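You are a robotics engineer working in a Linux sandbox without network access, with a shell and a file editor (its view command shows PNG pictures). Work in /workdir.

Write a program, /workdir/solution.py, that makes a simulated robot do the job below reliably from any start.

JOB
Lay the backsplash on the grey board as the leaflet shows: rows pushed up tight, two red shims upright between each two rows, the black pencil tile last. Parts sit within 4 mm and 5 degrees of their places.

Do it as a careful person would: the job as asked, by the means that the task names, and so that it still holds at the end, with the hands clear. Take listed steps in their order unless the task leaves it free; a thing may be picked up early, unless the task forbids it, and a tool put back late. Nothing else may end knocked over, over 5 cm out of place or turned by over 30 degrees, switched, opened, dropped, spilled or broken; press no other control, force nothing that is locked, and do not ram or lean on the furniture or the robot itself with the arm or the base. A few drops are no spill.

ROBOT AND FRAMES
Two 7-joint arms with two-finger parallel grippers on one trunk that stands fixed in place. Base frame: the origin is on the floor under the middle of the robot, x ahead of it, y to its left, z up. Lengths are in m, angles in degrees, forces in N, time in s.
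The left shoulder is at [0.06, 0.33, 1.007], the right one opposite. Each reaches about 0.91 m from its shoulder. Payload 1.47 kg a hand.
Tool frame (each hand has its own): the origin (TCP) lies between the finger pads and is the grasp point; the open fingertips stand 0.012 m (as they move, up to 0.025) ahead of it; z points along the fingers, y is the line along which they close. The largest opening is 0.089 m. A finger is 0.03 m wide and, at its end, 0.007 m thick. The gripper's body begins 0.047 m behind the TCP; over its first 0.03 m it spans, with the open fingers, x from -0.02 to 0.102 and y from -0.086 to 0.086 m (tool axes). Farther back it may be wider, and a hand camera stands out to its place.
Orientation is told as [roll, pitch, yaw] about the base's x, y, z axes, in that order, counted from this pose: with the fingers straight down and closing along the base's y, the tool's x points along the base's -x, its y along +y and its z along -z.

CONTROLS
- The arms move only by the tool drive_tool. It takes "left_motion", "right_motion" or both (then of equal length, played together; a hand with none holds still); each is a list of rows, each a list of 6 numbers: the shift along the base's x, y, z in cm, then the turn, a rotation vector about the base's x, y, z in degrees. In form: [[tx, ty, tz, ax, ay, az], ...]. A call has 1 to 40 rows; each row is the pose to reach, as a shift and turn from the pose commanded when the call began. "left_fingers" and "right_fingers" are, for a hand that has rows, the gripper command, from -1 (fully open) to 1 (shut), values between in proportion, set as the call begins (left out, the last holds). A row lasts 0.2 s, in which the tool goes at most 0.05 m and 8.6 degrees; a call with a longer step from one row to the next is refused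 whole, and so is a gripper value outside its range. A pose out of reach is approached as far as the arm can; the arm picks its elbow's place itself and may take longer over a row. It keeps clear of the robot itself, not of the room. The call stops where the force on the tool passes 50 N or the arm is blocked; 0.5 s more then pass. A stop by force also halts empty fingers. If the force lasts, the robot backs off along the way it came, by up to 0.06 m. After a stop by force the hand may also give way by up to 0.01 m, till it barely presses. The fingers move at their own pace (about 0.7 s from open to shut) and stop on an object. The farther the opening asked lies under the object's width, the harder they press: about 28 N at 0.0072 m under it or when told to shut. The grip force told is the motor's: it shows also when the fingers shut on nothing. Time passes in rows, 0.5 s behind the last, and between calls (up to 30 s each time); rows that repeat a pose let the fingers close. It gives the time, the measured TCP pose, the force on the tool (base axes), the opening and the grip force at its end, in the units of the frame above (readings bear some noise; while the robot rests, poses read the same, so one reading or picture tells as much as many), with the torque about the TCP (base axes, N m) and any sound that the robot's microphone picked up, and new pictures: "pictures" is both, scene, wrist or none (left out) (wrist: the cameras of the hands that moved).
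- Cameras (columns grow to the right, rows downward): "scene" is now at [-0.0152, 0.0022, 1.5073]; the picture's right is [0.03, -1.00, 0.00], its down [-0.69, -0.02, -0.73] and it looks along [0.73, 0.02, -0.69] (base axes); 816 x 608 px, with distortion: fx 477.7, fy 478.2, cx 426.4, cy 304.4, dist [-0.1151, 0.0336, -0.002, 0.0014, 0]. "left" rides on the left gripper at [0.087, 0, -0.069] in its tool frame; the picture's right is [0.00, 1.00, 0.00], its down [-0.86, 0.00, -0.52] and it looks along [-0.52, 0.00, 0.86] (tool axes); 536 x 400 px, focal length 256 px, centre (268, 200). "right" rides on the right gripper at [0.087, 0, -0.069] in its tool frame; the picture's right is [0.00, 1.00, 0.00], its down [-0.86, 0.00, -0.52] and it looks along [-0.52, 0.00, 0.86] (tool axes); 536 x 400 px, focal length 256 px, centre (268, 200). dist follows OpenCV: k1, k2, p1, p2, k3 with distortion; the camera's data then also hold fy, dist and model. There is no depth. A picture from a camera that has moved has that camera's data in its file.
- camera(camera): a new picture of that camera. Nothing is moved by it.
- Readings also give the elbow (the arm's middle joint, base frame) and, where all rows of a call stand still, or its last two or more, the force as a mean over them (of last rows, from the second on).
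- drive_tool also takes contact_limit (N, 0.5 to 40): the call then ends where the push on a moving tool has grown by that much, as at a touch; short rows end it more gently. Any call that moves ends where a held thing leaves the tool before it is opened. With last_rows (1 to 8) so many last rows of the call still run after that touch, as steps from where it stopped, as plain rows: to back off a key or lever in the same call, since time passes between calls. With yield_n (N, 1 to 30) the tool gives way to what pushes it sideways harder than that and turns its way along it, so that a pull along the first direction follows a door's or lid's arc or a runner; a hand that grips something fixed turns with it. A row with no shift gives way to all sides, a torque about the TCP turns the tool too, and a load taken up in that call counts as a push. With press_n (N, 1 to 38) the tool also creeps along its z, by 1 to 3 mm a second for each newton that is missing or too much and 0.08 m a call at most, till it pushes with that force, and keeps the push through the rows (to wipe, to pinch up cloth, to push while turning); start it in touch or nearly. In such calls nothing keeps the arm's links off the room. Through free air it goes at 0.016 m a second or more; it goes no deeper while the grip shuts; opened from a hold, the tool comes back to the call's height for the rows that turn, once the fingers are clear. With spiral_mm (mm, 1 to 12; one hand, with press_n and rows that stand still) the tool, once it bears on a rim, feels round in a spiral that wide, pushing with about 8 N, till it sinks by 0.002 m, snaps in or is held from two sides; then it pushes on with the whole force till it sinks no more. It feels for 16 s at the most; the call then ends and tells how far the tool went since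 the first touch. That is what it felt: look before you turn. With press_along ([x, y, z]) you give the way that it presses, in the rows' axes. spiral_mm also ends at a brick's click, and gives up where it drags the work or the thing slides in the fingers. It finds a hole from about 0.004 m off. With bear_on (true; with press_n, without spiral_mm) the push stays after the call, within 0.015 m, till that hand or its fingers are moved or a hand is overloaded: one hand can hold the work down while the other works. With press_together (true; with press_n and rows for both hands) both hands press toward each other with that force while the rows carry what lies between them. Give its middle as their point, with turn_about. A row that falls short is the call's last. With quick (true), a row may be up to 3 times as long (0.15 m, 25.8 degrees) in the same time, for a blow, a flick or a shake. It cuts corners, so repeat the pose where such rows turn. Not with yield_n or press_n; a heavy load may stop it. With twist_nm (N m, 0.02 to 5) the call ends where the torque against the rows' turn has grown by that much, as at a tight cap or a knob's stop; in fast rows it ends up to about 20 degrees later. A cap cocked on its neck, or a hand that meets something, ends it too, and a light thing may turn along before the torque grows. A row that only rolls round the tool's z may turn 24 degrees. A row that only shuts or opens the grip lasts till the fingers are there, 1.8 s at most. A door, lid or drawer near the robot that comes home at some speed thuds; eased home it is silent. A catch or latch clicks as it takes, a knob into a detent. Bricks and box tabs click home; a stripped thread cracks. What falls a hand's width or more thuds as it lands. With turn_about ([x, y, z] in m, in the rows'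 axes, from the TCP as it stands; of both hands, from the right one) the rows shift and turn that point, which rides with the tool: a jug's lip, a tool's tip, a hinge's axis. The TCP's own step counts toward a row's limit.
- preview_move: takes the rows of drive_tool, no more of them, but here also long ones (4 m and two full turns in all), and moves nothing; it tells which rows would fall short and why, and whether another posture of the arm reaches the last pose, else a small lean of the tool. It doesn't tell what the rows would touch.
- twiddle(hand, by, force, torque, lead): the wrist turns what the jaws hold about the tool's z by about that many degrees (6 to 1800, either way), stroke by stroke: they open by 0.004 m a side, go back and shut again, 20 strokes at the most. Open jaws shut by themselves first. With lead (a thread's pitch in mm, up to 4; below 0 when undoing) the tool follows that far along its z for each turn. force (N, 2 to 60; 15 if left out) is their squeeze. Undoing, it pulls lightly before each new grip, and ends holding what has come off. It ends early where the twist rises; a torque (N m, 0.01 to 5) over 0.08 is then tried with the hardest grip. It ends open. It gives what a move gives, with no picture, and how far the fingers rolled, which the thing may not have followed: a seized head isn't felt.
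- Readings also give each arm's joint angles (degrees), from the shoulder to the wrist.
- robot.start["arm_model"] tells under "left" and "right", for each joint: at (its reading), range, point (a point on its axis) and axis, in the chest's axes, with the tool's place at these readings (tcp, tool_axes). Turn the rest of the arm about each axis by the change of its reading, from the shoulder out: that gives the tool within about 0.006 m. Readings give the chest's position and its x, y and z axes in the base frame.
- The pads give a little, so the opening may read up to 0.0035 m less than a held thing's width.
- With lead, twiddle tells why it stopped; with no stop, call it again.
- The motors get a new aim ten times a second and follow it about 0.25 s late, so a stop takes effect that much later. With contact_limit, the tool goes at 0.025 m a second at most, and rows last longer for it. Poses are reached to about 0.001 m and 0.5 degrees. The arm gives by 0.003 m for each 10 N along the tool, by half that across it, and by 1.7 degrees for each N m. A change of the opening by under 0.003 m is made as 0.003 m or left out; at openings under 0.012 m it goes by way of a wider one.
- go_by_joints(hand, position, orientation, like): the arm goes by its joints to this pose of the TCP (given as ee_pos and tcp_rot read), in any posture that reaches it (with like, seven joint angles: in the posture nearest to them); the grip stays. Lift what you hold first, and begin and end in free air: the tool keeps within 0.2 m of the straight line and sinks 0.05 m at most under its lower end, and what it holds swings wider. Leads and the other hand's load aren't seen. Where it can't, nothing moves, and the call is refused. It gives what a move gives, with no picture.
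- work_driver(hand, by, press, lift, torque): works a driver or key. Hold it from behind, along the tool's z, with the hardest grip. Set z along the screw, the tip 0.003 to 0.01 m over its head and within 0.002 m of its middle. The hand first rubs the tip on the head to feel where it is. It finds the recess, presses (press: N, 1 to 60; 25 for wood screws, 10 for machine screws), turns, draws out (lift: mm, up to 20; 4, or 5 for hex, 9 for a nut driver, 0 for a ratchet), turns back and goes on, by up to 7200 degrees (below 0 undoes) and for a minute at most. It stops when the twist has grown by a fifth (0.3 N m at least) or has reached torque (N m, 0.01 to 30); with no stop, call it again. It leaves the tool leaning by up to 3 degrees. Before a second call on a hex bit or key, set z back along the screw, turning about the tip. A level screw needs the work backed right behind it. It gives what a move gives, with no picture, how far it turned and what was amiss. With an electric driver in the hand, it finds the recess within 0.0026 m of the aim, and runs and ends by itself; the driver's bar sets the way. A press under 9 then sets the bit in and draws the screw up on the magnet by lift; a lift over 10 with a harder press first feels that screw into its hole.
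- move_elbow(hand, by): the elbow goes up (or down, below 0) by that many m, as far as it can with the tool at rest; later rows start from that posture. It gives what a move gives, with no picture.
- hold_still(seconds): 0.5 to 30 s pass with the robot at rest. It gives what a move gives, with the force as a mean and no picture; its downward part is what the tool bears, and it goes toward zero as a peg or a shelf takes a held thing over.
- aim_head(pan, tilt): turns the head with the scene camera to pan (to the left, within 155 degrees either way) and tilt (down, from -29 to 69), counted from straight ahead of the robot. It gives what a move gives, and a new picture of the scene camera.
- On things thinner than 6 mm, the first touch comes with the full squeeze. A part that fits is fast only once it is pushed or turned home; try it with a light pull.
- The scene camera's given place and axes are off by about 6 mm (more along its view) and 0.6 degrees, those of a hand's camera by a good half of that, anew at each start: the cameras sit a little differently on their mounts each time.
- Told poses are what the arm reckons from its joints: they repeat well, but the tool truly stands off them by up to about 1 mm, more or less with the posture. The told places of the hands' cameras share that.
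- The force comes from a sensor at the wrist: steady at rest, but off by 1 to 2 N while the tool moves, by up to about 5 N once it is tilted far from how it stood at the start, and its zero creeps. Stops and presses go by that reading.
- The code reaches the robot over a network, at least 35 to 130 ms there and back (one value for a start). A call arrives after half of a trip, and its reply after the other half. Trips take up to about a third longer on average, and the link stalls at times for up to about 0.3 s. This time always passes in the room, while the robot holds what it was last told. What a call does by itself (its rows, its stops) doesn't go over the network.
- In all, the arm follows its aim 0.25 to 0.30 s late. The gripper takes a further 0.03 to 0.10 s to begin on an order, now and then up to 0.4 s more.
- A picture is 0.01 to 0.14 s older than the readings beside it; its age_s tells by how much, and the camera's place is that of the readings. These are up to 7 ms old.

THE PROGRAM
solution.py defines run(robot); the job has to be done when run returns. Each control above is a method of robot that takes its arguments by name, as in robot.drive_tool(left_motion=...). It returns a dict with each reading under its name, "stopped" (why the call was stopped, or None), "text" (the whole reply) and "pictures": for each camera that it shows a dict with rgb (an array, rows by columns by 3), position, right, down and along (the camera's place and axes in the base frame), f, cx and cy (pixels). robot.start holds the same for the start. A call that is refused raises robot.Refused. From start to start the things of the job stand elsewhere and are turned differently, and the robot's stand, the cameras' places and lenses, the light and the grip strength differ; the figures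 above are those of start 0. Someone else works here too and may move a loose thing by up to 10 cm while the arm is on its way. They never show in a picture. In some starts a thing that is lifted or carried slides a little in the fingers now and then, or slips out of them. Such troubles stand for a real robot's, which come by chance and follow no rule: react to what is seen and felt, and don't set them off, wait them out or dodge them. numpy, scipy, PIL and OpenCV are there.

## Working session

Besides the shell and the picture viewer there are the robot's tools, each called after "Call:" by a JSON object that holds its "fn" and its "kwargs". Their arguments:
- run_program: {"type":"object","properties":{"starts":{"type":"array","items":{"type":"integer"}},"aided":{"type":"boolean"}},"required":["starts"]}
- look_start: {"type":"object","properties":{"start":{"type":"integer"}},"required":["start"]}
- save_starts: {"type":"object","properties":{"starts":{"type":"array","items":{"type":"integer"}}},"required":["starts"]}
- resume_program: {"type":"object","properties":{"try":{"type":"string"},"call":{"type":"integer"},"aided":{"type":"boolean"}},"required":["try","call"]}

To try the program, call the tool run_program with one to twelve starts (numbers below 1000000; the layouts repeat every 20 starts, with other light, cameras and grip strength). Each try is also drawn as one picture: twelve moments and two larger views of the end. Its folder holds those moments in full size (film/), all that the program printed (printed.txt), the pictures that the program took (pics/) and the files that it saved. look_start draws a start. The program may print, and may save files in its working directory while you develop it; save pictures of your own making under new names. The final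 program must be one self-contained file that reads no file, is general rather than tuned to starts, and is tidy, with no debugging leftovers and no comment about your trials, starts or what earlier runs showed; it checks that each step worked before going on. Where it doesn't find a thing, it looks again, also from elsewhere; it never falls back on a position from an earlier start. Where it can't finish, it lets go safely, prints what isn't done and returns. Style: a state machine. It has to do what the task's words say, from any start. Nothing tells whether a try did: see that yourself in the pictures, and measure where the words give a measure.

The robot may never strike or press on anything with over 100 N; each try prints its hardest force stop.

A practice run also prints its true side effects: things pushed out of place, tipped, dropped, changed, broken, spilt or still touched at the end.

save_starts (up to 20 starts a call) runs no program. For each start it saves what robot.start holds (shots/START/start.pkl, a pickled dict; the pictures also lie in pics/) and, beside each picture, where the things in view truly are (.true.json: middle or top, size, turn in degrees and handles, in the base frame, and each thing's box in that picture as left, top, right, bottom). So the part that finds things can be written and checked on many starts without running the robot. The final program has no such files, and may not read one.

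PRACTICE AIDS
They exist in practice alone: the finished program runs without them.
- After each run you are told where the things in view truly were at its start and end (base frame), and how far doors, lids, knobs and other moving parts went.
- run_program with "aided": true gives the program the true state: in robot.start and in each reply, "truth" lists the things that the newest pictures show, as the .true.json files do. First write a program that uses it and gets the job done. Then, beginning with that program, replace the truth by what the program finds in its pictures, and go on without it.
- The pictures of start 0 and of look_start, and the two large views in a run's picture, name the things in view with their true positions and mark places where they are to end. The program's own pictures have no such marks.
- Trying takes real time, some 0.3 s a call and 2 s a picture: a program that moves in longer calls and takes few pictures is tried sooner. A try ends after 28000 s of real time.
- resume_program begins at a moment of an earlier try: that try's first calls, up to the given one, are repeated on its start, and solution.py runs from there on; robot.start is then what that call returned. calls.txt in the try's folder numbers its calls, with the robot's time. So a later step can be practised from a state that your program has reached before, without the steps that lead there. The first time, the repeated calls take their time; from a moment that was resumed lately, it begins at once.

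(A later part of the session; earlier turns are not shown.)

```bash
cd /workdir && cat src/c_arm.py src/d_bench.py
```

```text
# ------------------------------------------------------------------------------------------------------- arms
# A pose is (x, y, z, heading, tilt, roll).  The heading points from the fingers to the hand camera.  The tilt leans
# the hand away from that side, about the line along which the fingers close, and the roll leans it along that line.

WIDEST = 0.0889
FINGER_WIDTH, FINGER_THICKNESS = 0.031, 0.007
SHORTEST_STRETCH, EASY_STRETCH, LONGEST_STRETCH = 0.15, 0.615, 0.651          # from the shoulder to the wrist


class Setback(Exception):
    """A step went otherwise than planned; the job looks at the bench anew."""


def pose_at(point, heading, tilt=0.0, roll=0.0):
    return np.append(point, (heading, tilt, roll))


def shifted(pose, by):
    return pose + pose_at(by, 0)


def raised(pose, by):
    return shifted(pose, by * UP)


def at_height(pose, z):
    return raised(pose, z - pose[2])


def tool_frame(position, orientation):
    return Frame(np.array(position, float),
                 Rotation.from_euler("xyz", orientation, degrees=True).as_matrix() * (-1, 1, -1))


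def frame_of(pose):
    return tool_frame(pose[:3], (pose[5], pose[4], pose[3] + 180))


def pose_of(tool):
    roll, tilt, yaw = Rotation.from_matrix(tool.axes * (-1, 1, -1)).as_euler("xyz", degrees=True)
    return pose_at(tool.origin, wrap(yaw - 180, 360), tilt, roll)


def fingertip(opening):
    """How far the fingertips stand ahead of the grasp point."""
    return np.interp(opening, (0, 0.004, 0.018, 0.031, 0.05, 0.067, 0.089),
                     (0.0245, 0.0251, 0.0257, 0.0251, 0.0231, 0.0198, 0.0127))


def hang(opening, tilt):
    """How far the lowest corner of the fingers lies under the grasp point."""
    return fingertip(opening) * np.cos(np.radians(tilt)) + FINGER_WIDTH / 2 * abs(np.sin(np.radians(tilt)))


def pose_on(tips, opening, tilt):
    """The pose that has the lowest corner of the fingers in the plane of a frame, heading along its first axis."""
    return pose_of(Frame(tips.outward(hang(opening, tilt) * UP), tips.axes @ frame_of(pose_at(UP, 0, tilt)).axes))


class Arm:
    """One arm with its gripper and camera.  It keeps track of the pose that the motors were last told."""

    def __init__(self, robot, side):
        self.robot, self.side = robot, side
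        self.sign = 1 if side == "left" else -1
        self.shoulder = np.array([0.06, 0.33 * self.sign, 1.007])
        self.rest_pose = pose_at((0.30, 0.42 * self.sign, 1.02), 0)
        self.reply = robot.start
        self.pose = self.told = self.grey = None
        self.mount = np.zeros(6)

    def reading(self, name):
        return np.array(self.reply[f"{self.side}_{name}"], float)

    @property
    def tool(self):
        return tool_frame(self.reading("ee_pos"), self.reading("tcp_rot"))

    @property
    def opening(self):
        return float(self.reading("grip_width"))

    @property
    def drift(self):
        """How far the shoulder's joints are off their middles; they drift as the arm picks its elbow's place."""
        return abs(self.reading("joint angles")[[0, 2]]).max()

    def holds(self, width):
        """Whether the shut fingers have stopped on a thing of this width."""
        return abs(self.opening - width + 0.0005) < 0.0025

    def handy(self, heading):
        """Of a heading and its opposite, the one that suits the wrist."""
        return wrap(heading + 20 * self.sign, 180) - 20 * self.sign

    def stretch(self, pose):
        """The distance from the shoulder to the wrist joint at a pose."""
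        axis = frame_of(pose).axes[:, 2]
        flange = pose[:3] - 0.247 * axis - self.shoulder
        across = flange - (flange @ axis) * axis
        return np.linalg.norm(flange - 0.076 * across / np.linalg.norm(across))

    def home(self):
        """Go by the joints to the resting pose, with the elbow up and the wrist in the middle of its range."""
        self.reply = self.robot.go_by_joints(hand=self.side, position=self.rest_pose[:3].tolist(),
                                             orientation=[0, 0, 180], like=[-20, -45, 0, 145, 0, 80, -20])
        self.pose, self.told = self.rest_pose, frame_of(self.rest_pose)
        self.arrived()

    def arrived(self):
        """Whether the tool is at the pose that it was told; if not, the record goes on from where it is."""
        aim, tool = frame_of(self.pose), self.tool
        if np.linalg.norm(tool.origin - aim.origin) < 0.008 and abs(tool.axes - aim.axes).max() < 0.07:
            return True
        self.pose, self.told = pose_of(tool), tool
        return False

    def rest(self):
        """Leave the bench free for the other arm and for the head camera, and undo a drift of the posture."""
        if not np.allclose(self.pose, self.rest_pose):
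            self.glide(at_height(self.pose, max(self.pose[2], 0.85)), self.rest_pose)
            if self.drift > 40:
                self.home()

    def drive(self, poses, opening=None, look=False, **options):
        """Play one row for each pose; tells why the arm was stopped, if it was."""
        if opening is not None:
            options[f"{self.side}_fingers"] = float(np.clip(1 - 2 * opening / WIDEST, -1, 1))
        while poses:
            count = 1
            while count < min(len(poses), 40) and abs(poses[count][3] - self.pose[3]) < 150:
                count += 1
            batch, poses = poses[:count], poses[count:]
            options[f"{self.side}_motion"] = [
                np.append((tool.origin - self.told.origin) * 100,
                          Rotation.from_matrix(tool.axes @ self.told.axes.T).as_rotvec(degrees=True)).tolist()
                for tool in map(frame_of, batch)]
            self.reply = self.robot.drive_tool(pictures="wrist" if look and not poses else "none", **options)
            self.follow(batch, bearing="press_n" in options)
            stopped, arrived = self.reply["stopped"], self.arrived()
            if "left the tool" in (stopped or ""):
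                raise Setback(f"a part slipped from the {self.side} hand")
            if stopped:
                return stopped
            if not arrived:
                raise Setback(f"the {self.side} arm fell short of its aim")
        return None

    def follow(self, batch, bearing):
        """Bring the record of the told pose up to date after a call."""
        tool, self.pose, path = self.tool, batch[-1], np.array([self.pose] + batch)
        if self.reply["stopped"]:
            path = np.concatenate([np.linspace(a, b, 20) for a, b in zip(path, path[1:])])
            misses = wrap(path - pose_of(tool), 360) * np.repeat((1, 0.002), 3)
            self.pose = path[np.linalg.norm(misses, axis=1).argmin()]
        self.told = frame_of(self.pose)
        if not bearing and np.linalg.norm(self.reading("ft_force")) < 3.5:
            error = tool.origin - self.told.origin
            self.told = Frame(self.told.origin + error * np.where(abs(error) > 0.0015, 1, 0.2), self.told.axes)
            if Rotation.from_matrix(tool.axes @ self.told.axes.T).magnitude() > np.radians(0.9):
                self.told.axes = tool.axes

    def glide(self, *waypoints, opening=None, look=False):
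        """Move through free air, easing in and out of each waypoint."""
        poses, start = [], self.pose
        for goal in waypoints:
            change = goal - start
            count = int(np.ceil(max(np.linalg.norm(change[:3]) / 0.028, np.linalg.norm(change[3:]) / 5.2)))
            shares = np.linspace(0, 1, count + (count == 1) + 1)[1:]
            poses += [start + change * s * s * (3 - 2 * s) for s in shares]
            start = goal
        stopped = self.drive(poses + [start], opening, look)
        if stopped:
            raise Setback(f"the {self.side} arm was stopped: {stopped}")
        return self.view() if look else None

    def creep(self, *waypoints, step=0.001, **options):
        """Move slowly along straight lines; tells why the arm was stopped, if it was."""
        poses, start = [], self.pose
        for goal in waypoints:
            change = goal - start
            count = int(np.ceil(max(np.linalg.norm(change[:3]) / step, np.linalg.norm(change[3:]) / 0.7, 1)))
            poses += list(np.linspace(start, goal, count + 1)[1:])
            start = goal
        return self.drive(poses, **options)

    def feel(self, *waypoints, step=0.001, limit=3.0):
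        """Creep until something is touched; tells whether it was."""
        return bool(self.creep(*waypoints, step=step, contact_limit=limit))

    def set_fingers(self, opening):
        self.drive([self.pose] * 4, opening)

    def view(self):
        """The hand camera's picture in the last reply, with the fingers masked."""
        gap, tip = self.opening / 2 - 0.001, fingertip(self.opening)
        blocks = ((0.0165, 0.0135, -0.03, tip + 0.001), (0.020, 0.024, -0.04, -0.008), (0.020, 0.035, -0.05, -0.028))
        hidden = [self.tool.outward([(x, sign * y, z) for x in (-half, half) for y in (gap, gap + thick) for z in zs])
                  for sign in (-1, 1) for half, thick, *zs in blocks]
        return View(self.reply["pictures"][self.side], self.mount, self.grey, hidden)

# ------------------------------------------------------------------------------------------------------ bench

FINGER_GAP = 0.011            # a row is laid this far from the one before it, which leaves room for a finger
SHIM_PLAY = 0.0026            # a shim goes into a gap this much wider than itself, where it cannot topple
SPAN_U, SPAN_V = (-0.07, 0.36), (-0.62, 0.62)
LEAST_ROOM, AMPLE_ROOM = FINGER_THICKNESS + 0.0035, FINGER_THICKNESS + 0.011
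# The corners of the hand camera and of the gripper's body, in the tool's frame.
HAND_CORNERS = np.array([(x, sign * y, z) for sign in (-1, 1) for x, y, z in
                         ((0.105, 0.03, -0.045), (0.115, 0.03, -0.09), (0.02, 0.08, -0.047), (-0.02, 0.08, -0.047))])


@dataclass(eq=False)
class Slot:
    """A part's place in the pattern.  The part is first set down slack farther from the near batten."""
    kind: Kind
    row: int
    u: float
    v: float
    slack: float
    part: Part = None
    pushed_to: float = None
    checked: bool = False
    corrections: int = 0

    @property
    def at_end(self):
        return abs(self.v) + self.kind.size[0] / 2 > SHIM_V

    @property
    def backed(self):
        """Whether something stops the part when it is pushed: the batten, a shim or, for the pencil, the last row."""
        return self.row == 0 or self.at_end

    def fill(self, part, pushed_to=None):
        self.part, self.pushed_to, self.checked = part, pushed_to, False

    def __str__(self):
        return f"{self.kind.name} of row {self.row + 1} at {self.v * 1000:+.0f} mm"


def pattern():
    """The slots row by row, in the order of the work; the pencil tile makes a row of its own."""
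    rows = []
    for row, tiles in enumerate(ROWS):
        near = row * PITCH
        slots = [Slot(kind, row, near + FULL[1] / 2, v, FINGER_GAP - JOINT * (row > 0)) for kind, v in tiles]
        if row:
            slots += [Slot(SHIM, row, near - JOINT / 2, v, SHIM_PLAY / 2) for v in (SHIM_V, -SHIM_V)]
        rows.append(slots)
    far = len(ROWS) * PITCH - JOINT
    return rows + [[Slot(PENCIL, len(ROWS), far + PENCIL.size[1] / 2, 0.0, FINGER_GAP)]]


class Bench:
    """What is known of the bench: the board, the racks, the loose parts, the filled slots and the failed grips."""

    def __init__(self, board):
        self.board = board
        self.rows = pattern()
        self.slots = [slot for row in self.rows for slot in row]
        self.loose, self.racks, self.failed_grips = [], {}, []

    # -- what stands where

    @property
    def table(self):
        return self.board.origin[2] - BOARD.size[2]

    @property
    def parts(self):
        return self.loose + [slot.part for slot in self.slots if slot.part]

    def block(self, u, v, length, width, height):
        """A fixed thing that stands on the table."""
        middle = self.board.outward((u, v, height / 2 - BOARD.size[2]))
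        return Part(middle, self.board.axes, Kind("fixture", None, (length, width, height), None))

    @property
    def things(self):
        """The table, the board with its battens, the racks and the parts."""
        (length, width, height), wide = BOARD.size, BATTEN_WIDTH
        battens = [self.block((length - wide) / 2, sign * (width + wide) / 2, length + wide, wide,
                              height + BATTEN_HEIGHT) for sign in (-1, 1)]
        battens.append(self.block(-wide / 2, 0, wide, width, height + BATTEN_HEIGHT))
        flats = [self.block(0, 0, 2.0, 2.0, 0), self.block(length / 2, 0, length, width, height)]
        return flats + battens + list(self.racks.values()) + self.parts

    def floor(self, point):
        """The height of the highest thing under a point."""
        return max(thing.top for thing in self.things if thing.distance(point) < 0)

    def over_board(self, point):
        return self.block(BOARD.size[0] / 2, 0, *BOARD.size).distance(point) < 0

    def standing_shim(self, point):
        """A shim that stands along the rows at a point: in a rack, on the board or on the table."""
        racked = any(rack.distance(point) < 0 for rack in self.racks.values())
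        floor = self.table + RACK_FLOOR * racked + BOARD.size[2] * self.over_board(point)
        return Part(point, spin(self.board.yaw + 90), SHIM).resting_on(floor)

    def missing(self):
        """The kinds of which fewer parts are known than the pattern asks for."""
        short = Counter(slot.kind.name for slot in self.slots) - Counter(part.kind.name for part in self.parts)
        return [kind for kind in (*TILES, SHIM) if short[kind.name]]

    def strayed(self, part):
        """Whether a loose part has toppled, rests on another thing or is in the way on the board."""
        if part.kind in TILES:
            return part.top > self.table + part.kind.size[2] + 0.003
        return part.kind is not SHIM or self.over_board(part.origin)

    def admit(self, part):
        """Take note of a part that was found; if it lies all but in a place that is due, it counts as laid."""
        row = min(slot.row for slot in self.slots if not slot.part)
        slots = [slot for slot in self.rows[row] if not slot.part and slot.kind is part.kind and self.fits(slot, part)]
        if slots:
            self.place(slots[0], part)
        else:
            self.loose.append(part)

    def place(self, slot, part):
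        """Take note of a part in its slot; a tile is yet to be pushed, unless a later row stands behind it."""
        slot.fill(part, None if slot.kind is SHIM or self.open_behind(slot) else 0.0)

    # -- the pattern

    def target(self, slot, off_u=0.0, off_v=0.0):
        """The slot's part as it is to lie, or off that place by some amount."""
        return Part(self.board.outward((slot.u + off_u, slot.v + off_v, slot.kind.size[2] / 2)),
                    spin(self.board.yaw + 90), slot.kind)

    def error(self, slot, part=None):
        """How far a part, or else the slot's own, is from the slot's place: along u, along v and in yaw."""
        part = part or slot.part
        u, v, _ = self.board.inward(part.origin)
        return u - slot.u, v - slot.v, wrap(part.yaw - self.board.yaw - 90, slot.kind.turn)

    def residue(self, slot):
        """The error of a laid part, less what a push is still to remove and what its lane shows to be mismeasured."""
        u, v, yaw = self.error(slot)
        low, high = self.lane(slot)
        v = np.clip(v, min(low - slot.v, 0), max(high - slot.v, 0))
        return np.array([0, v, 0] if slot.pushed_to is None else [u - slot.pushed_to, v, yaw])

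    def in_place(self, slot, tolerance):
        """Whether a laid part is within tolerance; the tiles fix the yaw of a shim, so its lean is what counts."""
        u, v, angle = self.error(slot)
        if slot.kind is SHIM:
            angle = np.degrees(np.arccos(min(slot.part.axes[2, 2], 1)))
        return bool(np.all(np.abs([u, v, angle]) <= tolerance))

    def fits(self, slot, part):
        """Whether a part lies on the board so near a slot's place that a push or a shift brings it there."""
        u, v, yaw = self.error(slot, part)
        least = -0.006 if slot.kind is SHIM else 2 * self.aim(slot) - SHIM_PLAY
        return least < u < 0.015 and abs(v) < 0.01 and abs(yaw) < 6 and part.top < self.target(slot).top + 0.002

    def aim(self, slot):
        """How far short of its place a tile is to be pushed for now: it leaves a gap until its shim is in."""
        waiting = any(other.kind is SHIM and not other.part and abs(other.v - slot.v) < slot.kind.size[0] / 2
                      for other in self.rows[slot.row])
        return SHIM_PLAY if waiting else 0.0

    def open_behind(self, slot):
        return not any(other.part for other in self.slots if other.row > slot.row)

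    def lane(self, slot):
        """The range of v within which a slot's tile fits between the battens and its laid neighbours."""
        low, high = -BOARD.size[1] / 2, BOARD.size[1] / 2
        for other in self.rows[slot.row]:
            if other.part and other is not slot and other.kind is not SHIM and slot.kind is not SHIM:
                v = self.board.inward(other.part.origin)[1]
                if other.v > slot.v:
                    high = min(high, v - other.part.half[0])
                else:
                    low = max(low, v + other.part.half[0])
        return low + slot.kind.size[0] / 2, high - slot.kind.size[0] / 2

    # -- room for the hand

    def clearance(self, points, apart_from=None):
        """Distances, seen from above, of some points from all that rises above them; fingers thicken farther up."""
        distances = [np.ones(points.shape[:-1])]
        for thing in self.things:
            rise = thing.top - points[..., 2]
            if thing is not apart_from and rise.max() > 0.002:
                bulge = np.interp(rise, (0.0076, 0.008, 0.036, 0.045), (0, 0.007, 0.007, 0.016))
                distances.append(np.where(rise > 0.002, thing.distance(points) - bulge, 1))
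        return np.min(distances, 0)

    def room(self, part, tips):
        """The free width beside a part, on its worse side, for fingertips that go down to a frame."""
        if any(np.linalg.norm(tips.origin - failed.origin) < 0.006 and abs(tips.axes[:, 1] @ failed.axes[:, 1]) > 0.98
               for failed in self.failed_grips):
            return 0.0
        along, widths = np.linspace(-1, 1, 13) * (FINGER_WIDTH / 2 + 0.002), np.arange(0, AMPLE_ROOM, 0.0005)
        sides = np.array([lattice(along, sign * (part.half[1] + widths)) for sign in (-1, 1)])
        free = self.clearance(tips.outward(sides), part).min((0, 1)) > 0
        return AMPLE_ROOM if free.all() else widths[free.argmin()]

    def hand_is_clear(self, pose):
        """Whether the hand stays above all things, and in front of the leaflet, which leans back behind the board."""
        corners = frame_of(pose).outward(HAND_CORNERS)
        u, v, h = self.board.inward(corners).T
        if np.any((u > 0.335 + 0.6 * h) & (abs(v) < 0.27)):
            return False
        return h.min() > SHIM.size[2] + 0.005 or self.clearance(corners - 0.005 * UP).min() > 0

    def free_spots(self, kind, yaw, sign, span_v):
        """A part laid at spots on one side of the table: first those with ample room, and of these the nearest."""
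        us, vs = np.arange(kind.size[0] / 2 - 0.01, 0.201, 0.015), sign * np.arange(*span_v, 0.015)
        spots = [Part(point, spin(yaw), kind).resting_on(self.table)
                 for point in self.board.outward(lattice(us, vs)).reshape(-1, 3)]
        rooms = self.clearance(np.array([spot.footprint for spot in spots])).min((1, 2))
        ways = np.linalg.norm([spot.origin - self.board.outward((0.13, 0, 0)) for spot in spots], axis=1)
        return [spots[k] for k in np.argsort(ways / 50 - np.minimum(rooms, 0.035))]
```

```bash
cd /workdir && sed -n 1,400p src/e_job.py
```

```text
# -------------------------------------------------------------------------------------------------------- job

CARRY_HEIGHT = 0.052          # of a carried part's underside above the board, which clears the standing shims
TILTS = (0, 10, 20, 28)
HEAD_POSES = ((0, 55), (15, 48), (-15, 48), (0, 64))
GRIP_OFFSETS = (0, -0.01, 0.01, -0.02, 0.02, -0.028, 0.028)
SHIM_NUDGES = ((0, 0), (0.0015, 0), (-0.0015, 0), (0.003, 0), (-0.003, 0))
TILE_NUDGES = ((0, 0), (0.003, 0), (0, 0.003), (0, -0.003), (0.003, 0.005), (0.003, -0.005))
CORRECT_FROM = (0.0028, 0.0023, 3.0)          # errors along u, along v and in yaw
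TOLERANCE = (0.004, 0.004, 5.0)
CORRECTIONS_ALLOWED, SEARCHES_ALLOWED, SETBACKS_ALLOWED, STEPS_ALLOWED = 3, 3, 30, 900

Grip = namedtuple("Grip", "cost arm tips pose room")


class State(Enum):
    FIND_BOARD = auto()
    CALIBRATE = auto()
    SURVEY = auto()
    SEEK = auto()
    CHOOSE = auto()
    APPROACH = auto()
    FREE = auto()
    GRIP = auto()
    CARRY = auto()
    SET_DOWN = auto()
    INSPECT = auto()
    SHIFT = auto()
    CENTRE = auto()
    PUSH = auto()
    CHECK = auto()
    PARK = auto()
    STAND_UP = auto()
    TURN_OVER = auto()
    RECOVER = auto()
    FINISH = auto()
    DONE = auto()


class Job:
    """The state machine: each state has a method of its name, which returns the next state."""

    def __init__(self, robot):
        self.robot = robot
        self.arms = [Arm(robot, "left"), Arm(robot, "right")]
        self.head_poses = cycle(HEAD_POSES)
        self.head_mount = self.head_grey = self.head_view = None
        self.bench = None
        self.arm = self.part = self.plan = self.held = None
        self.slot = None                      # where the part in work is to go; None if it is to be parked
        self.disturbed = False                # whether something may have struck the laid parts
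        self.searches = self.setbacks = self.steps = 0

    def run(self):
        state = State.FIND_BOARD
        while state is not State.DONE:
            self.steps += 1
            try:
                state = getattr(self, state.name.lower())()
            except (Setback, self.robot.Refused) as setback:
                print(f"Setback in {state.name}: {setback}")
                self.setbacks += 1
                if state is State.FINISH:
                    return
                state = State.RECOVER if self.setbacks < SETBACKS_ALLOWED + 4 else State.FINISH

    # -- getting to know the bench

    def turn_head(self):
        pan, tilt = next(self.head_poses)
        return self.robot.aim_head(pan=pan, tilt=tilt)["pictures"]["scene"]

    def head_look(self):
        for arm in self.arms:
            arm.rest()
        return View(self.robot.camera(camera="scene")["pictures"]["scene"], self.head_mount, self.head_grey)

    def find_board(self):
        for arm in self.arms:
            arm.home()
        base = Frame(np.zeros(3), np.eye(3))
        for _ in HEAD_POSES:
            view = View(self.turn_head())
            view.grey = view.mean_logs(lattice(np.arange(0.35, 0.75, 0.01), np.arange(-0.45, 0.45, 0.01), BOARD_HEIGHT))
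            for found in search(view, BOARD, base, (0.3, 0.8), (-0.35, 0.35), BOARD_HEIGHT - BOARD.size[2], cell=0.004):
                board = Frame(found.origin, spin(wrap(found.yaw, 90)))
                board.origin = board.outward((-BOARD.size[0] / 2, 0, BOARD.size[2] / 2))
                if len(self.screws_in(view, board, 0.012)) >= 4:
                    self.bench, self.head_view = Bench(board), view
                    self.head_grey = self.grey_card(view)
                    return State.CALIBRATE
        print("The board was not found.")
        return State.FINISH

    @staticmethod
    def screws_in(view, board, radius):
        found = [(screw, find_screw(view, board.outward(screw), radius)) for screw in SCREWS]
        return [(screw, pixel) for screw, pixel in found if pixel is not None]

    def grey_card(self, view):
        face = lattice(np.linspace(0.03, 0.25, 12), np.linspace(-0.11, 0.11, 12))
        return view.mean_logs(self.bench.board.outward(face))

    def calibrate(self):
        """Feel the board's height, then fit its place and the three cameras' mounts to the screws seen."""
        board, heights = self.bench.board, []
        sightings = [(2, self.head_view, self.screws_in(self.head_view, board, 0.012))]
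        for index, arm in enumerate(self.arms):
            self.take(arm)
            for u, v, h, heading, tilt in ((0.11, 0.0, 0.19, 0, 20), (0.13, 0.0, 0.18, -90, 15),
                                           (0.13, 0.06, 0.09, -90, 0), (0.07, 0.09, 0.08, 0, 0)):
                pose = pose_at(board.outward((u, v * arm.sign, h)), board.yaw + heading * arm.sign, tilt)
                view = arm.glide(pose, opening=0.0, look=True)
                sightings.append((index, view, self.screws_in(view, board, 0.028)))
                if arm.grey is None:
                    arm.grey = self.grey_card(view)
            arm.glide(at_height(arm.pose, board.origin[2] + hang(0, 0) + 0.012))
            if not arm.feel(raised(arm.pose, -0.03), limit=3.5):
                raise Setback("the board was not felt")
            heights.append(arm.tool.origin[2] - hang(0, 0))

        def board_of(values):
            origin = np.append(board.origin[:2] + values[:2], np.mean(heights))
            return Frame(origin, spin(board.yaw + np.degrees(values[2])))

        def misses(values):
            mounts, placed, result = values[3:].reshape(3, 6), board_of(values), []
            for index, view, screws in sightings:
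                view.remount(mounts[index])
                result += [view.project(placed.outward(screw)) - pixel for screw, pixel in screws]
            return np.concatenate(result)

        doubt = np.concatenate([[1, 1, 1], np.tile([0.004] * 3 + [0.007] * 3, 2), [0.007] * 3 + [0.011] * 3])
        values = np.zeros(len(doubt))
        for softness in (5.0, 0.4):
            values = least_squares(lambda x: np.append(misses(x), 0.3 * x / doubt), values,
                                   loss="soft_l1", f_scale=softness, x_scale=0.001).x
        if len(misses(values)) < 40 or np.median(abs(misses(values))) > 0.7:
            raise Setback("the cameras do not agree on the board")
        self.bench.board = board_of(values)
        self.arms[0].mount, self.arms[1].mount, self.head_mount = values[3:].reshape(3, 6)
        return State.SURVEY

    def survey(self):
        """Find the tiles on the table and the shims in their racks with the head camera."""
        view, bench = self.head_look(), self.bench
        bench.loose = []
        guesses = [part for kind in TILES
                   for part in search(view, kind, bench.board, SPAN_U, SPAN_V, bench.table, bench.parts)]
        for guess in sorted(guesses, key=lambda part: -part.match):
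            taken = any(other.distance(guess.origin) < 0 or guess.distance(other.origin) < 0 for other in bench.parts)
            if guess.kind in bench.missing() and guess.match > 0.45 and not taken:
                part = refine([view], guess, reach=0.005)
                if part.match > 0.7 and not bench.over_board(part.origin):
                    bench.loose.append(part)
        for sign in (-1, 1):
            shims = []
            for point in red_patches(view, bench.board, (0.26, 0.34), sorted((sign * 0.2, sign * 0.45)),
                                     bench.table + 0.033):
                shim = Part(point, spin(bench.board.yaw + 90), SHIM).resting_on(bench.table + RACK_FLOOR)
                shims.append(refine([view], shim, UNTURNED, 0.005, above=shim.top - 0.017))
            shims = [shim for shim in shims if shim.match > 0.6]
            if len(shims) == 3:
                u, v, _ = bench.board.inward(np.mean([shim.origin for shim in shims], 0))
                bench.racks.setdefault(sign, bench.block(u, v, *RACK))
            bench.loose += shims
        return State.CHOOSE

    # -- searching for a lost part

    def seek(self):
        """Search for a part that is unaccounted for: follow up each sign of its colour with a close look."""
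        bench, sought = self.bench, self.bench.missing()
        sought += [kind for kind in UPTURNED if any(other.size == kind.size for other in sought)]
        for view in self.overviews():
            for colour in dict.fromkeys(kind.colour for kind in sought):
                kinds = [kind for kind in sought if kind.colour == colour]
                for point in self.signs(view, kinds)[:2]:
                    part = self.examine(point, kinds)
                    if part:
                        bench.admit(part)
                        return State.CHOOSE
        self.searches += 1
        self.turn_head()
        return State.SURVEY

    def overviews(self):
        """The head camera's picture, then those of the hands from above either side and above the board."""
        yield self.head_look()
        board = self.bench.board
        for arm, v in zip(self.arms * 2, (0.38, -0.38, 0.05)):
            self.take(arm)
            yield arm.glide(pose_at(board.outward((0.18, v, 0.18)), board.yaw, 28), opening=WIDEST, look=True)

    def signs(self, view, kinds):
        """Points where a view shows something like one of some kinds, the likeliest first."""
        bench = self.bench
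        if SHIM in kinds:
            return red_patches(view, bench.board, (SPAN_U[0], 0.44), SPAN_V, bench.board.origin[2], bench.parts)
        guesses = [part for kind in kinds
                   for part in search(view, kind, bench.board, SPAN_U, SPAN_V, bench.table + 0.008, bench.parts)]
        return [guess.origin for guess in sorted(guesses, key=lambda part: -part.match)]

    def examine(self, point, kinds):
        """Look at a point from three sides; gives the new part of one of some kinds that lies there, or None."""
        bench, board, options = self.bench, self.bench.board, []
        (u, v, _), h = board.inward(point), 0.16 if PENCIL in kinds else 0.10
        for arm, tilt in product(sorted(self.arms, key=lambda arm: np.linalg.norm(arm.shoulder - point)), (28, 0)):
            poses = [pose_at(board.outward((u + du - 0.0015 * tilt, v + dv, h)), board.yaw, tilt)
                     for du, dv in ((0.027, 0), (-0.053, 0.085), (-0.053, -0.085))]
            options.append((arm, [pose for pose in poses if self.strain(arm, pose) < np.inf]))
        arm, poses = max(options, key=lambda option: len(option[1]))
        if len(poses) < 2:
            return None
        self.take(arm)
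        views = [arm.glide(pose, opening=WIDEST, look=True) for pose in poses]
        part = self.shim_in(views, point) if SHIM in kinds else self.tile_in(views, point, kinds)
        if not part or any(other.kind.colour == part.kind.colour and other.distance(part.origin) < 0.003
                           and abs(other.origin[2] - part.origin[2]) < 0.004 for other in bench.parts):
            return None
        if part.kind in TILES + TO_UPEND:
            level = refine(views, part.resting_on(bench.floor(part.origin)), reach=0.004)
            return level if level.match > part.match - 0.1 else part
        return part

    def tile_in(self, views, point, kinds):
        """The tile near a point, which may lie tilted or on top of others."""
        bench = self.bench
        spans = [(middle - 0.04, middle + 0.04) for middle in bench.board.inward(point)[:2]]
        guesses = [guess for kind, lift in product(kinds, (0.0, 0.011, 0.022))
                   for guess in search(views[0], kind, bench.board, *spans, bench.table + lift, bench.parts)[:2]]
        part = best_match(refine(views, refine(views, guess, ANY_WAY, 0.01), ANY_WAY, 0.004) for guess in guesses)
        return part if part and part.match > 0.5 else None

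    def shim_in(self, views, point):
        """The shim near a point, standing or fallen."""
        masks = red_masks(views, point, self.bench.parts)
        if min(map(cv2.countNonZero, masks)) < 30:
            return None
        middle = triangulate(views, masks, point)
        guess = self.bench.standing_shim(middle)
        shim = fit_standing(views, guess, guess.top - 0.017)
        if shim.match > 0.85:
            return shim
        shim, overlap = fit_fallen(views, masks, middle)
        return as_it_lies(shim) if overlap > 0.45 else None

    # -- deciding what comes next

    def choose(self):
        """Clear away what has strayed and find what is missing; otherwise go on with the first unfinished row."""
        bench = self.bench
        if self.setbacks > SETBACKS_ALLOWED or self.steps > STEPS_ALLOWED:
            return State.FINISH
        strays = [part for part in bench.loose if bench.strayed(part)]
        if strays:
            self.slot, self.part = None, max(strays, key=lambda part: part.top)
            self.plan = self.best_grip(self.part, None)
            if not self.plan:
                raise Setback(f"the {self.part.kind.name} is out of reach")
            return State.APPROACH
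        if bench.missing() and self.searches < SEARCHES_ALLOWED:
            return State.SEEK
        if self.disturbed:
            return State.CHECK
        for row in bench.rows:
            state = self.correction_in(row) or self.step_in(row)
            if state:
                return state
        return State.FINISH

    def correction_in(self, row):
        """The state that corrects a part that was measured to be off its place, if there is one."""
        for slot in row:
            if slot.part and slot.corrections < CORRECTIONS_ALLOWED:
                residue = self.bench.residue(slot)
                off_u, off_v, turned = abs(residue) > CORRECT_FROM
                if (turned or off_u and residue[0] > 0) and self.bench.open_behind(slot):
                    state = State.PUSH
                elif off_u or off_v:
                    state = State.CENTRE if slot.kind is SHIM else State.SHIFT
                else:
                    continue
                self.slot, slot.corrections = slot, slot.corrections + 1
                return state
        return None

    def step_in(self, row):
        """Within a row: lay the tiles, narrow the gap, set the shims, push the tiles up tight, and check it all."""
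        tiles = [slot for slot in row if slot.kind is not SHIM]
        if not all(slot.part for slot in tiles):
            return self.choose_part([slot for slot in tiles if not slot.part])
        due = [slot for slot in tiles if slot.pushed_to != self.bench.aim(slot) and self.bench.open_behind(slot)]
        ends = [slot for slot in due if slot.backed]
        shims = [slot for slot in row if not slot.part]
        if shims and not ends:
            return self.choose_part(shims)
        if due:
            self.slot = min(ends or due, key=lambda slot: self.pusher(slot)[0] is not self.arm)
            return State.PUSH
        return None if all(slot.checked for slot in row) else State.CHECK

    def choose_part(self, empty):
        """Take the easiest part for one of some empty slots, those at the ends of the row first."""
        options = []
        for slot in empty:
            grips = [(self.best_grip(part, slot), part) for part in self.bench.loose if part.kind is slot.kind]
            grip, part = min((pair for pair in grips if pair[0]), key=lambda pair: pair[0].cost, default=(None, None))
            if grip:
                options.append(((not slot.at_end, grip.room < LEAST_ROOM, grip.arm is not self.arm), slot, part, grip))
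        if not options:
            print(f"No {empty[0].kind.name} is in sight and in reach.")
            return State.FINISH
        _, self.slot, self.part, self.plan = min(options, key=lambda option: option[0])
        return State.APPROACH

    def strain(self, arm, *poses):
        """How awkward some poses are for an arm; infinite if one is out of reach or the hand has no room there."""
        stretches = [arm.stretch(raised(pose, 0.04)) for pose in poses]
        reached = all(SHORTEST_STRETCH < stretch < LONGEST_STRETCH for stretch in stretches)
        if not reached or not all(map(self.bench.hand_is_clear, poses)):
            return np.inf
        return 0.1 * (poses[0][4] + abs(poses[0][5])) + 100 * max(0.0, max(stretches) - EASY_STRETCH)

    def easiest(self, poses, arms):
        """The arm and the pose that go together with the least strain."""
        arm, pose = min(product(arms, poses), key=lambda option: self.strain(*option) + option[0].stretch(option[1]))
        if self.strain(arm, pose) == np.inf:
            raise Setback("a place is out of reach")
        return arm, pose

    def grips(self, part, slot):
        """Ways to take a part across its width: the frames of the fingertips, each with the room that they have."""
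        farthest = max(part.half[0] - (0.02 if slot else 0.0), 0.0)
        for way, offset in product(np.arange(0, 180, part.kind.turn), GRIP_OFFSETS):
            if abs(offset) <= farthest:
                axes = part.axes @ spin(way)
                tips = Frame(part.origin + axes @ (offset, 0, part.half[2] - part.kind.depth), axes)
                yield tips, self.bench.room(part, tips)

    def best_grip(self, part, slot):
        """The best way for either arm to take a part such that it also reaches the slot, if any, or None."""
        board, options = self.bench.board, []
        goal = self.bench.target(slot, slot.slack).origin if slot else part.origin
        for (tips, room), arm, tilt in product(self.grips(part, slot), self.arms, TILTS):
            tips = Frame(tips.origin, tips.axes @ spin(arm.handy(tips.yaw) - tips.yaw))
            poses, turned = [pose_on(tips, part.kind.size[1], tilt)], board.yaw - 90 * arm.sign
            if slot:
                poses.append(pose_at(goal + spin(turned - tips.yaw) @ (poses[0][:3] - part.origin), turned, tilt))
            cost = (self.strain(arm, *poses) + 100 * (room < LEAST_ROOM) + 500 * (AMPLE_ROOM - room)
                    + 100 * abs(tips.inward(part.origin)[0]) + 0.02 * abs(tips.yaw)
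                    + 10 * np.linalg.norm(part.origin - goal) + 20 * max(0.0, -arm.sign * board.inward(part.origin)[1]))
            if cost < np.inf:
                options.append(Grip(cost, arm, tips, poses[0], room))
        return min(options, key=lambda grip: grip.cost, default=None)

    # -- fetching a part

    def take(self, arm):
        """Give the bench to one arm."""
        for other in self.arms:
            if other is not arm or other.drift > 100:
                other.rest()
        self.arm = arm

    def hover(self, pose, opening, look=False):
        """Bring the empty hand above a pose, passing over all that stands on the bench."""
        arm, clear = self.arm, self.bench.board.origin[2] + CARRY_HEIGHT
        above = at_height(pose, max(clear + hang(0.018, pose[4]), pose[2] + 0.05))
        if arm.pose[2] < clear + hang(0.018, arm.pose[4]) - 0.004:
            arm.glide(at_height(arm.pose, clear + hang(0.018, arm.pose[4])))
        return arm.glide(above, opening=opening, look=look)

    def facing(self, shim):
        """The pose in which the fingers stand at a shim's two edges and the camera sees its face."""
        heading = self.arm.handy(shim.yaw + 90)
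        poses = [at_height(pose_at(shim.origin, heading, tilt), shim.top - SHIM.depth + hang(0.04, tilt))
                 for tilt in TILTS]
        return self.easiest(poses, [self.arm])[1]

    def approach(self):
        """Look at the chosen part from close by, for it may have been moved since it was last seen."""
        bench, arm, part = self.bench, self.plan.arm, self.part
        self.take(arm)
        if part.kind is SHIM:
            view = self.hover(self.facing(part), 0.056, look=True)
            seen = refine([view], part, UNTURNED, above=part.top - SHIM.depth)
        else:
            view = self.hover(self.plan.pose, min(part.kind.size[1] + 0.03, WIDEST), look=True)
            seen = refine([view], part)
        if seen.match < min(0.75 * part.match, 0.7) or not seen.match:
            raise Setback(f"the {part.kind.name} is not where it was")
        bench.loose.remove(part)
        for index, other in enumerate(bench.loose):
            if other.kind in TILES and other.distance(seen.origin) < 0.1:
                near = refine([view], other, (0.003, 0.003, 0, 0, 0, 2), 0.004)
                bench.loose[index] = near if near.match > 0.85 else other
        bench.loose.append(seen)
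        self.part, self.plan = seen, self.best_grip(seen, self.slot)
```

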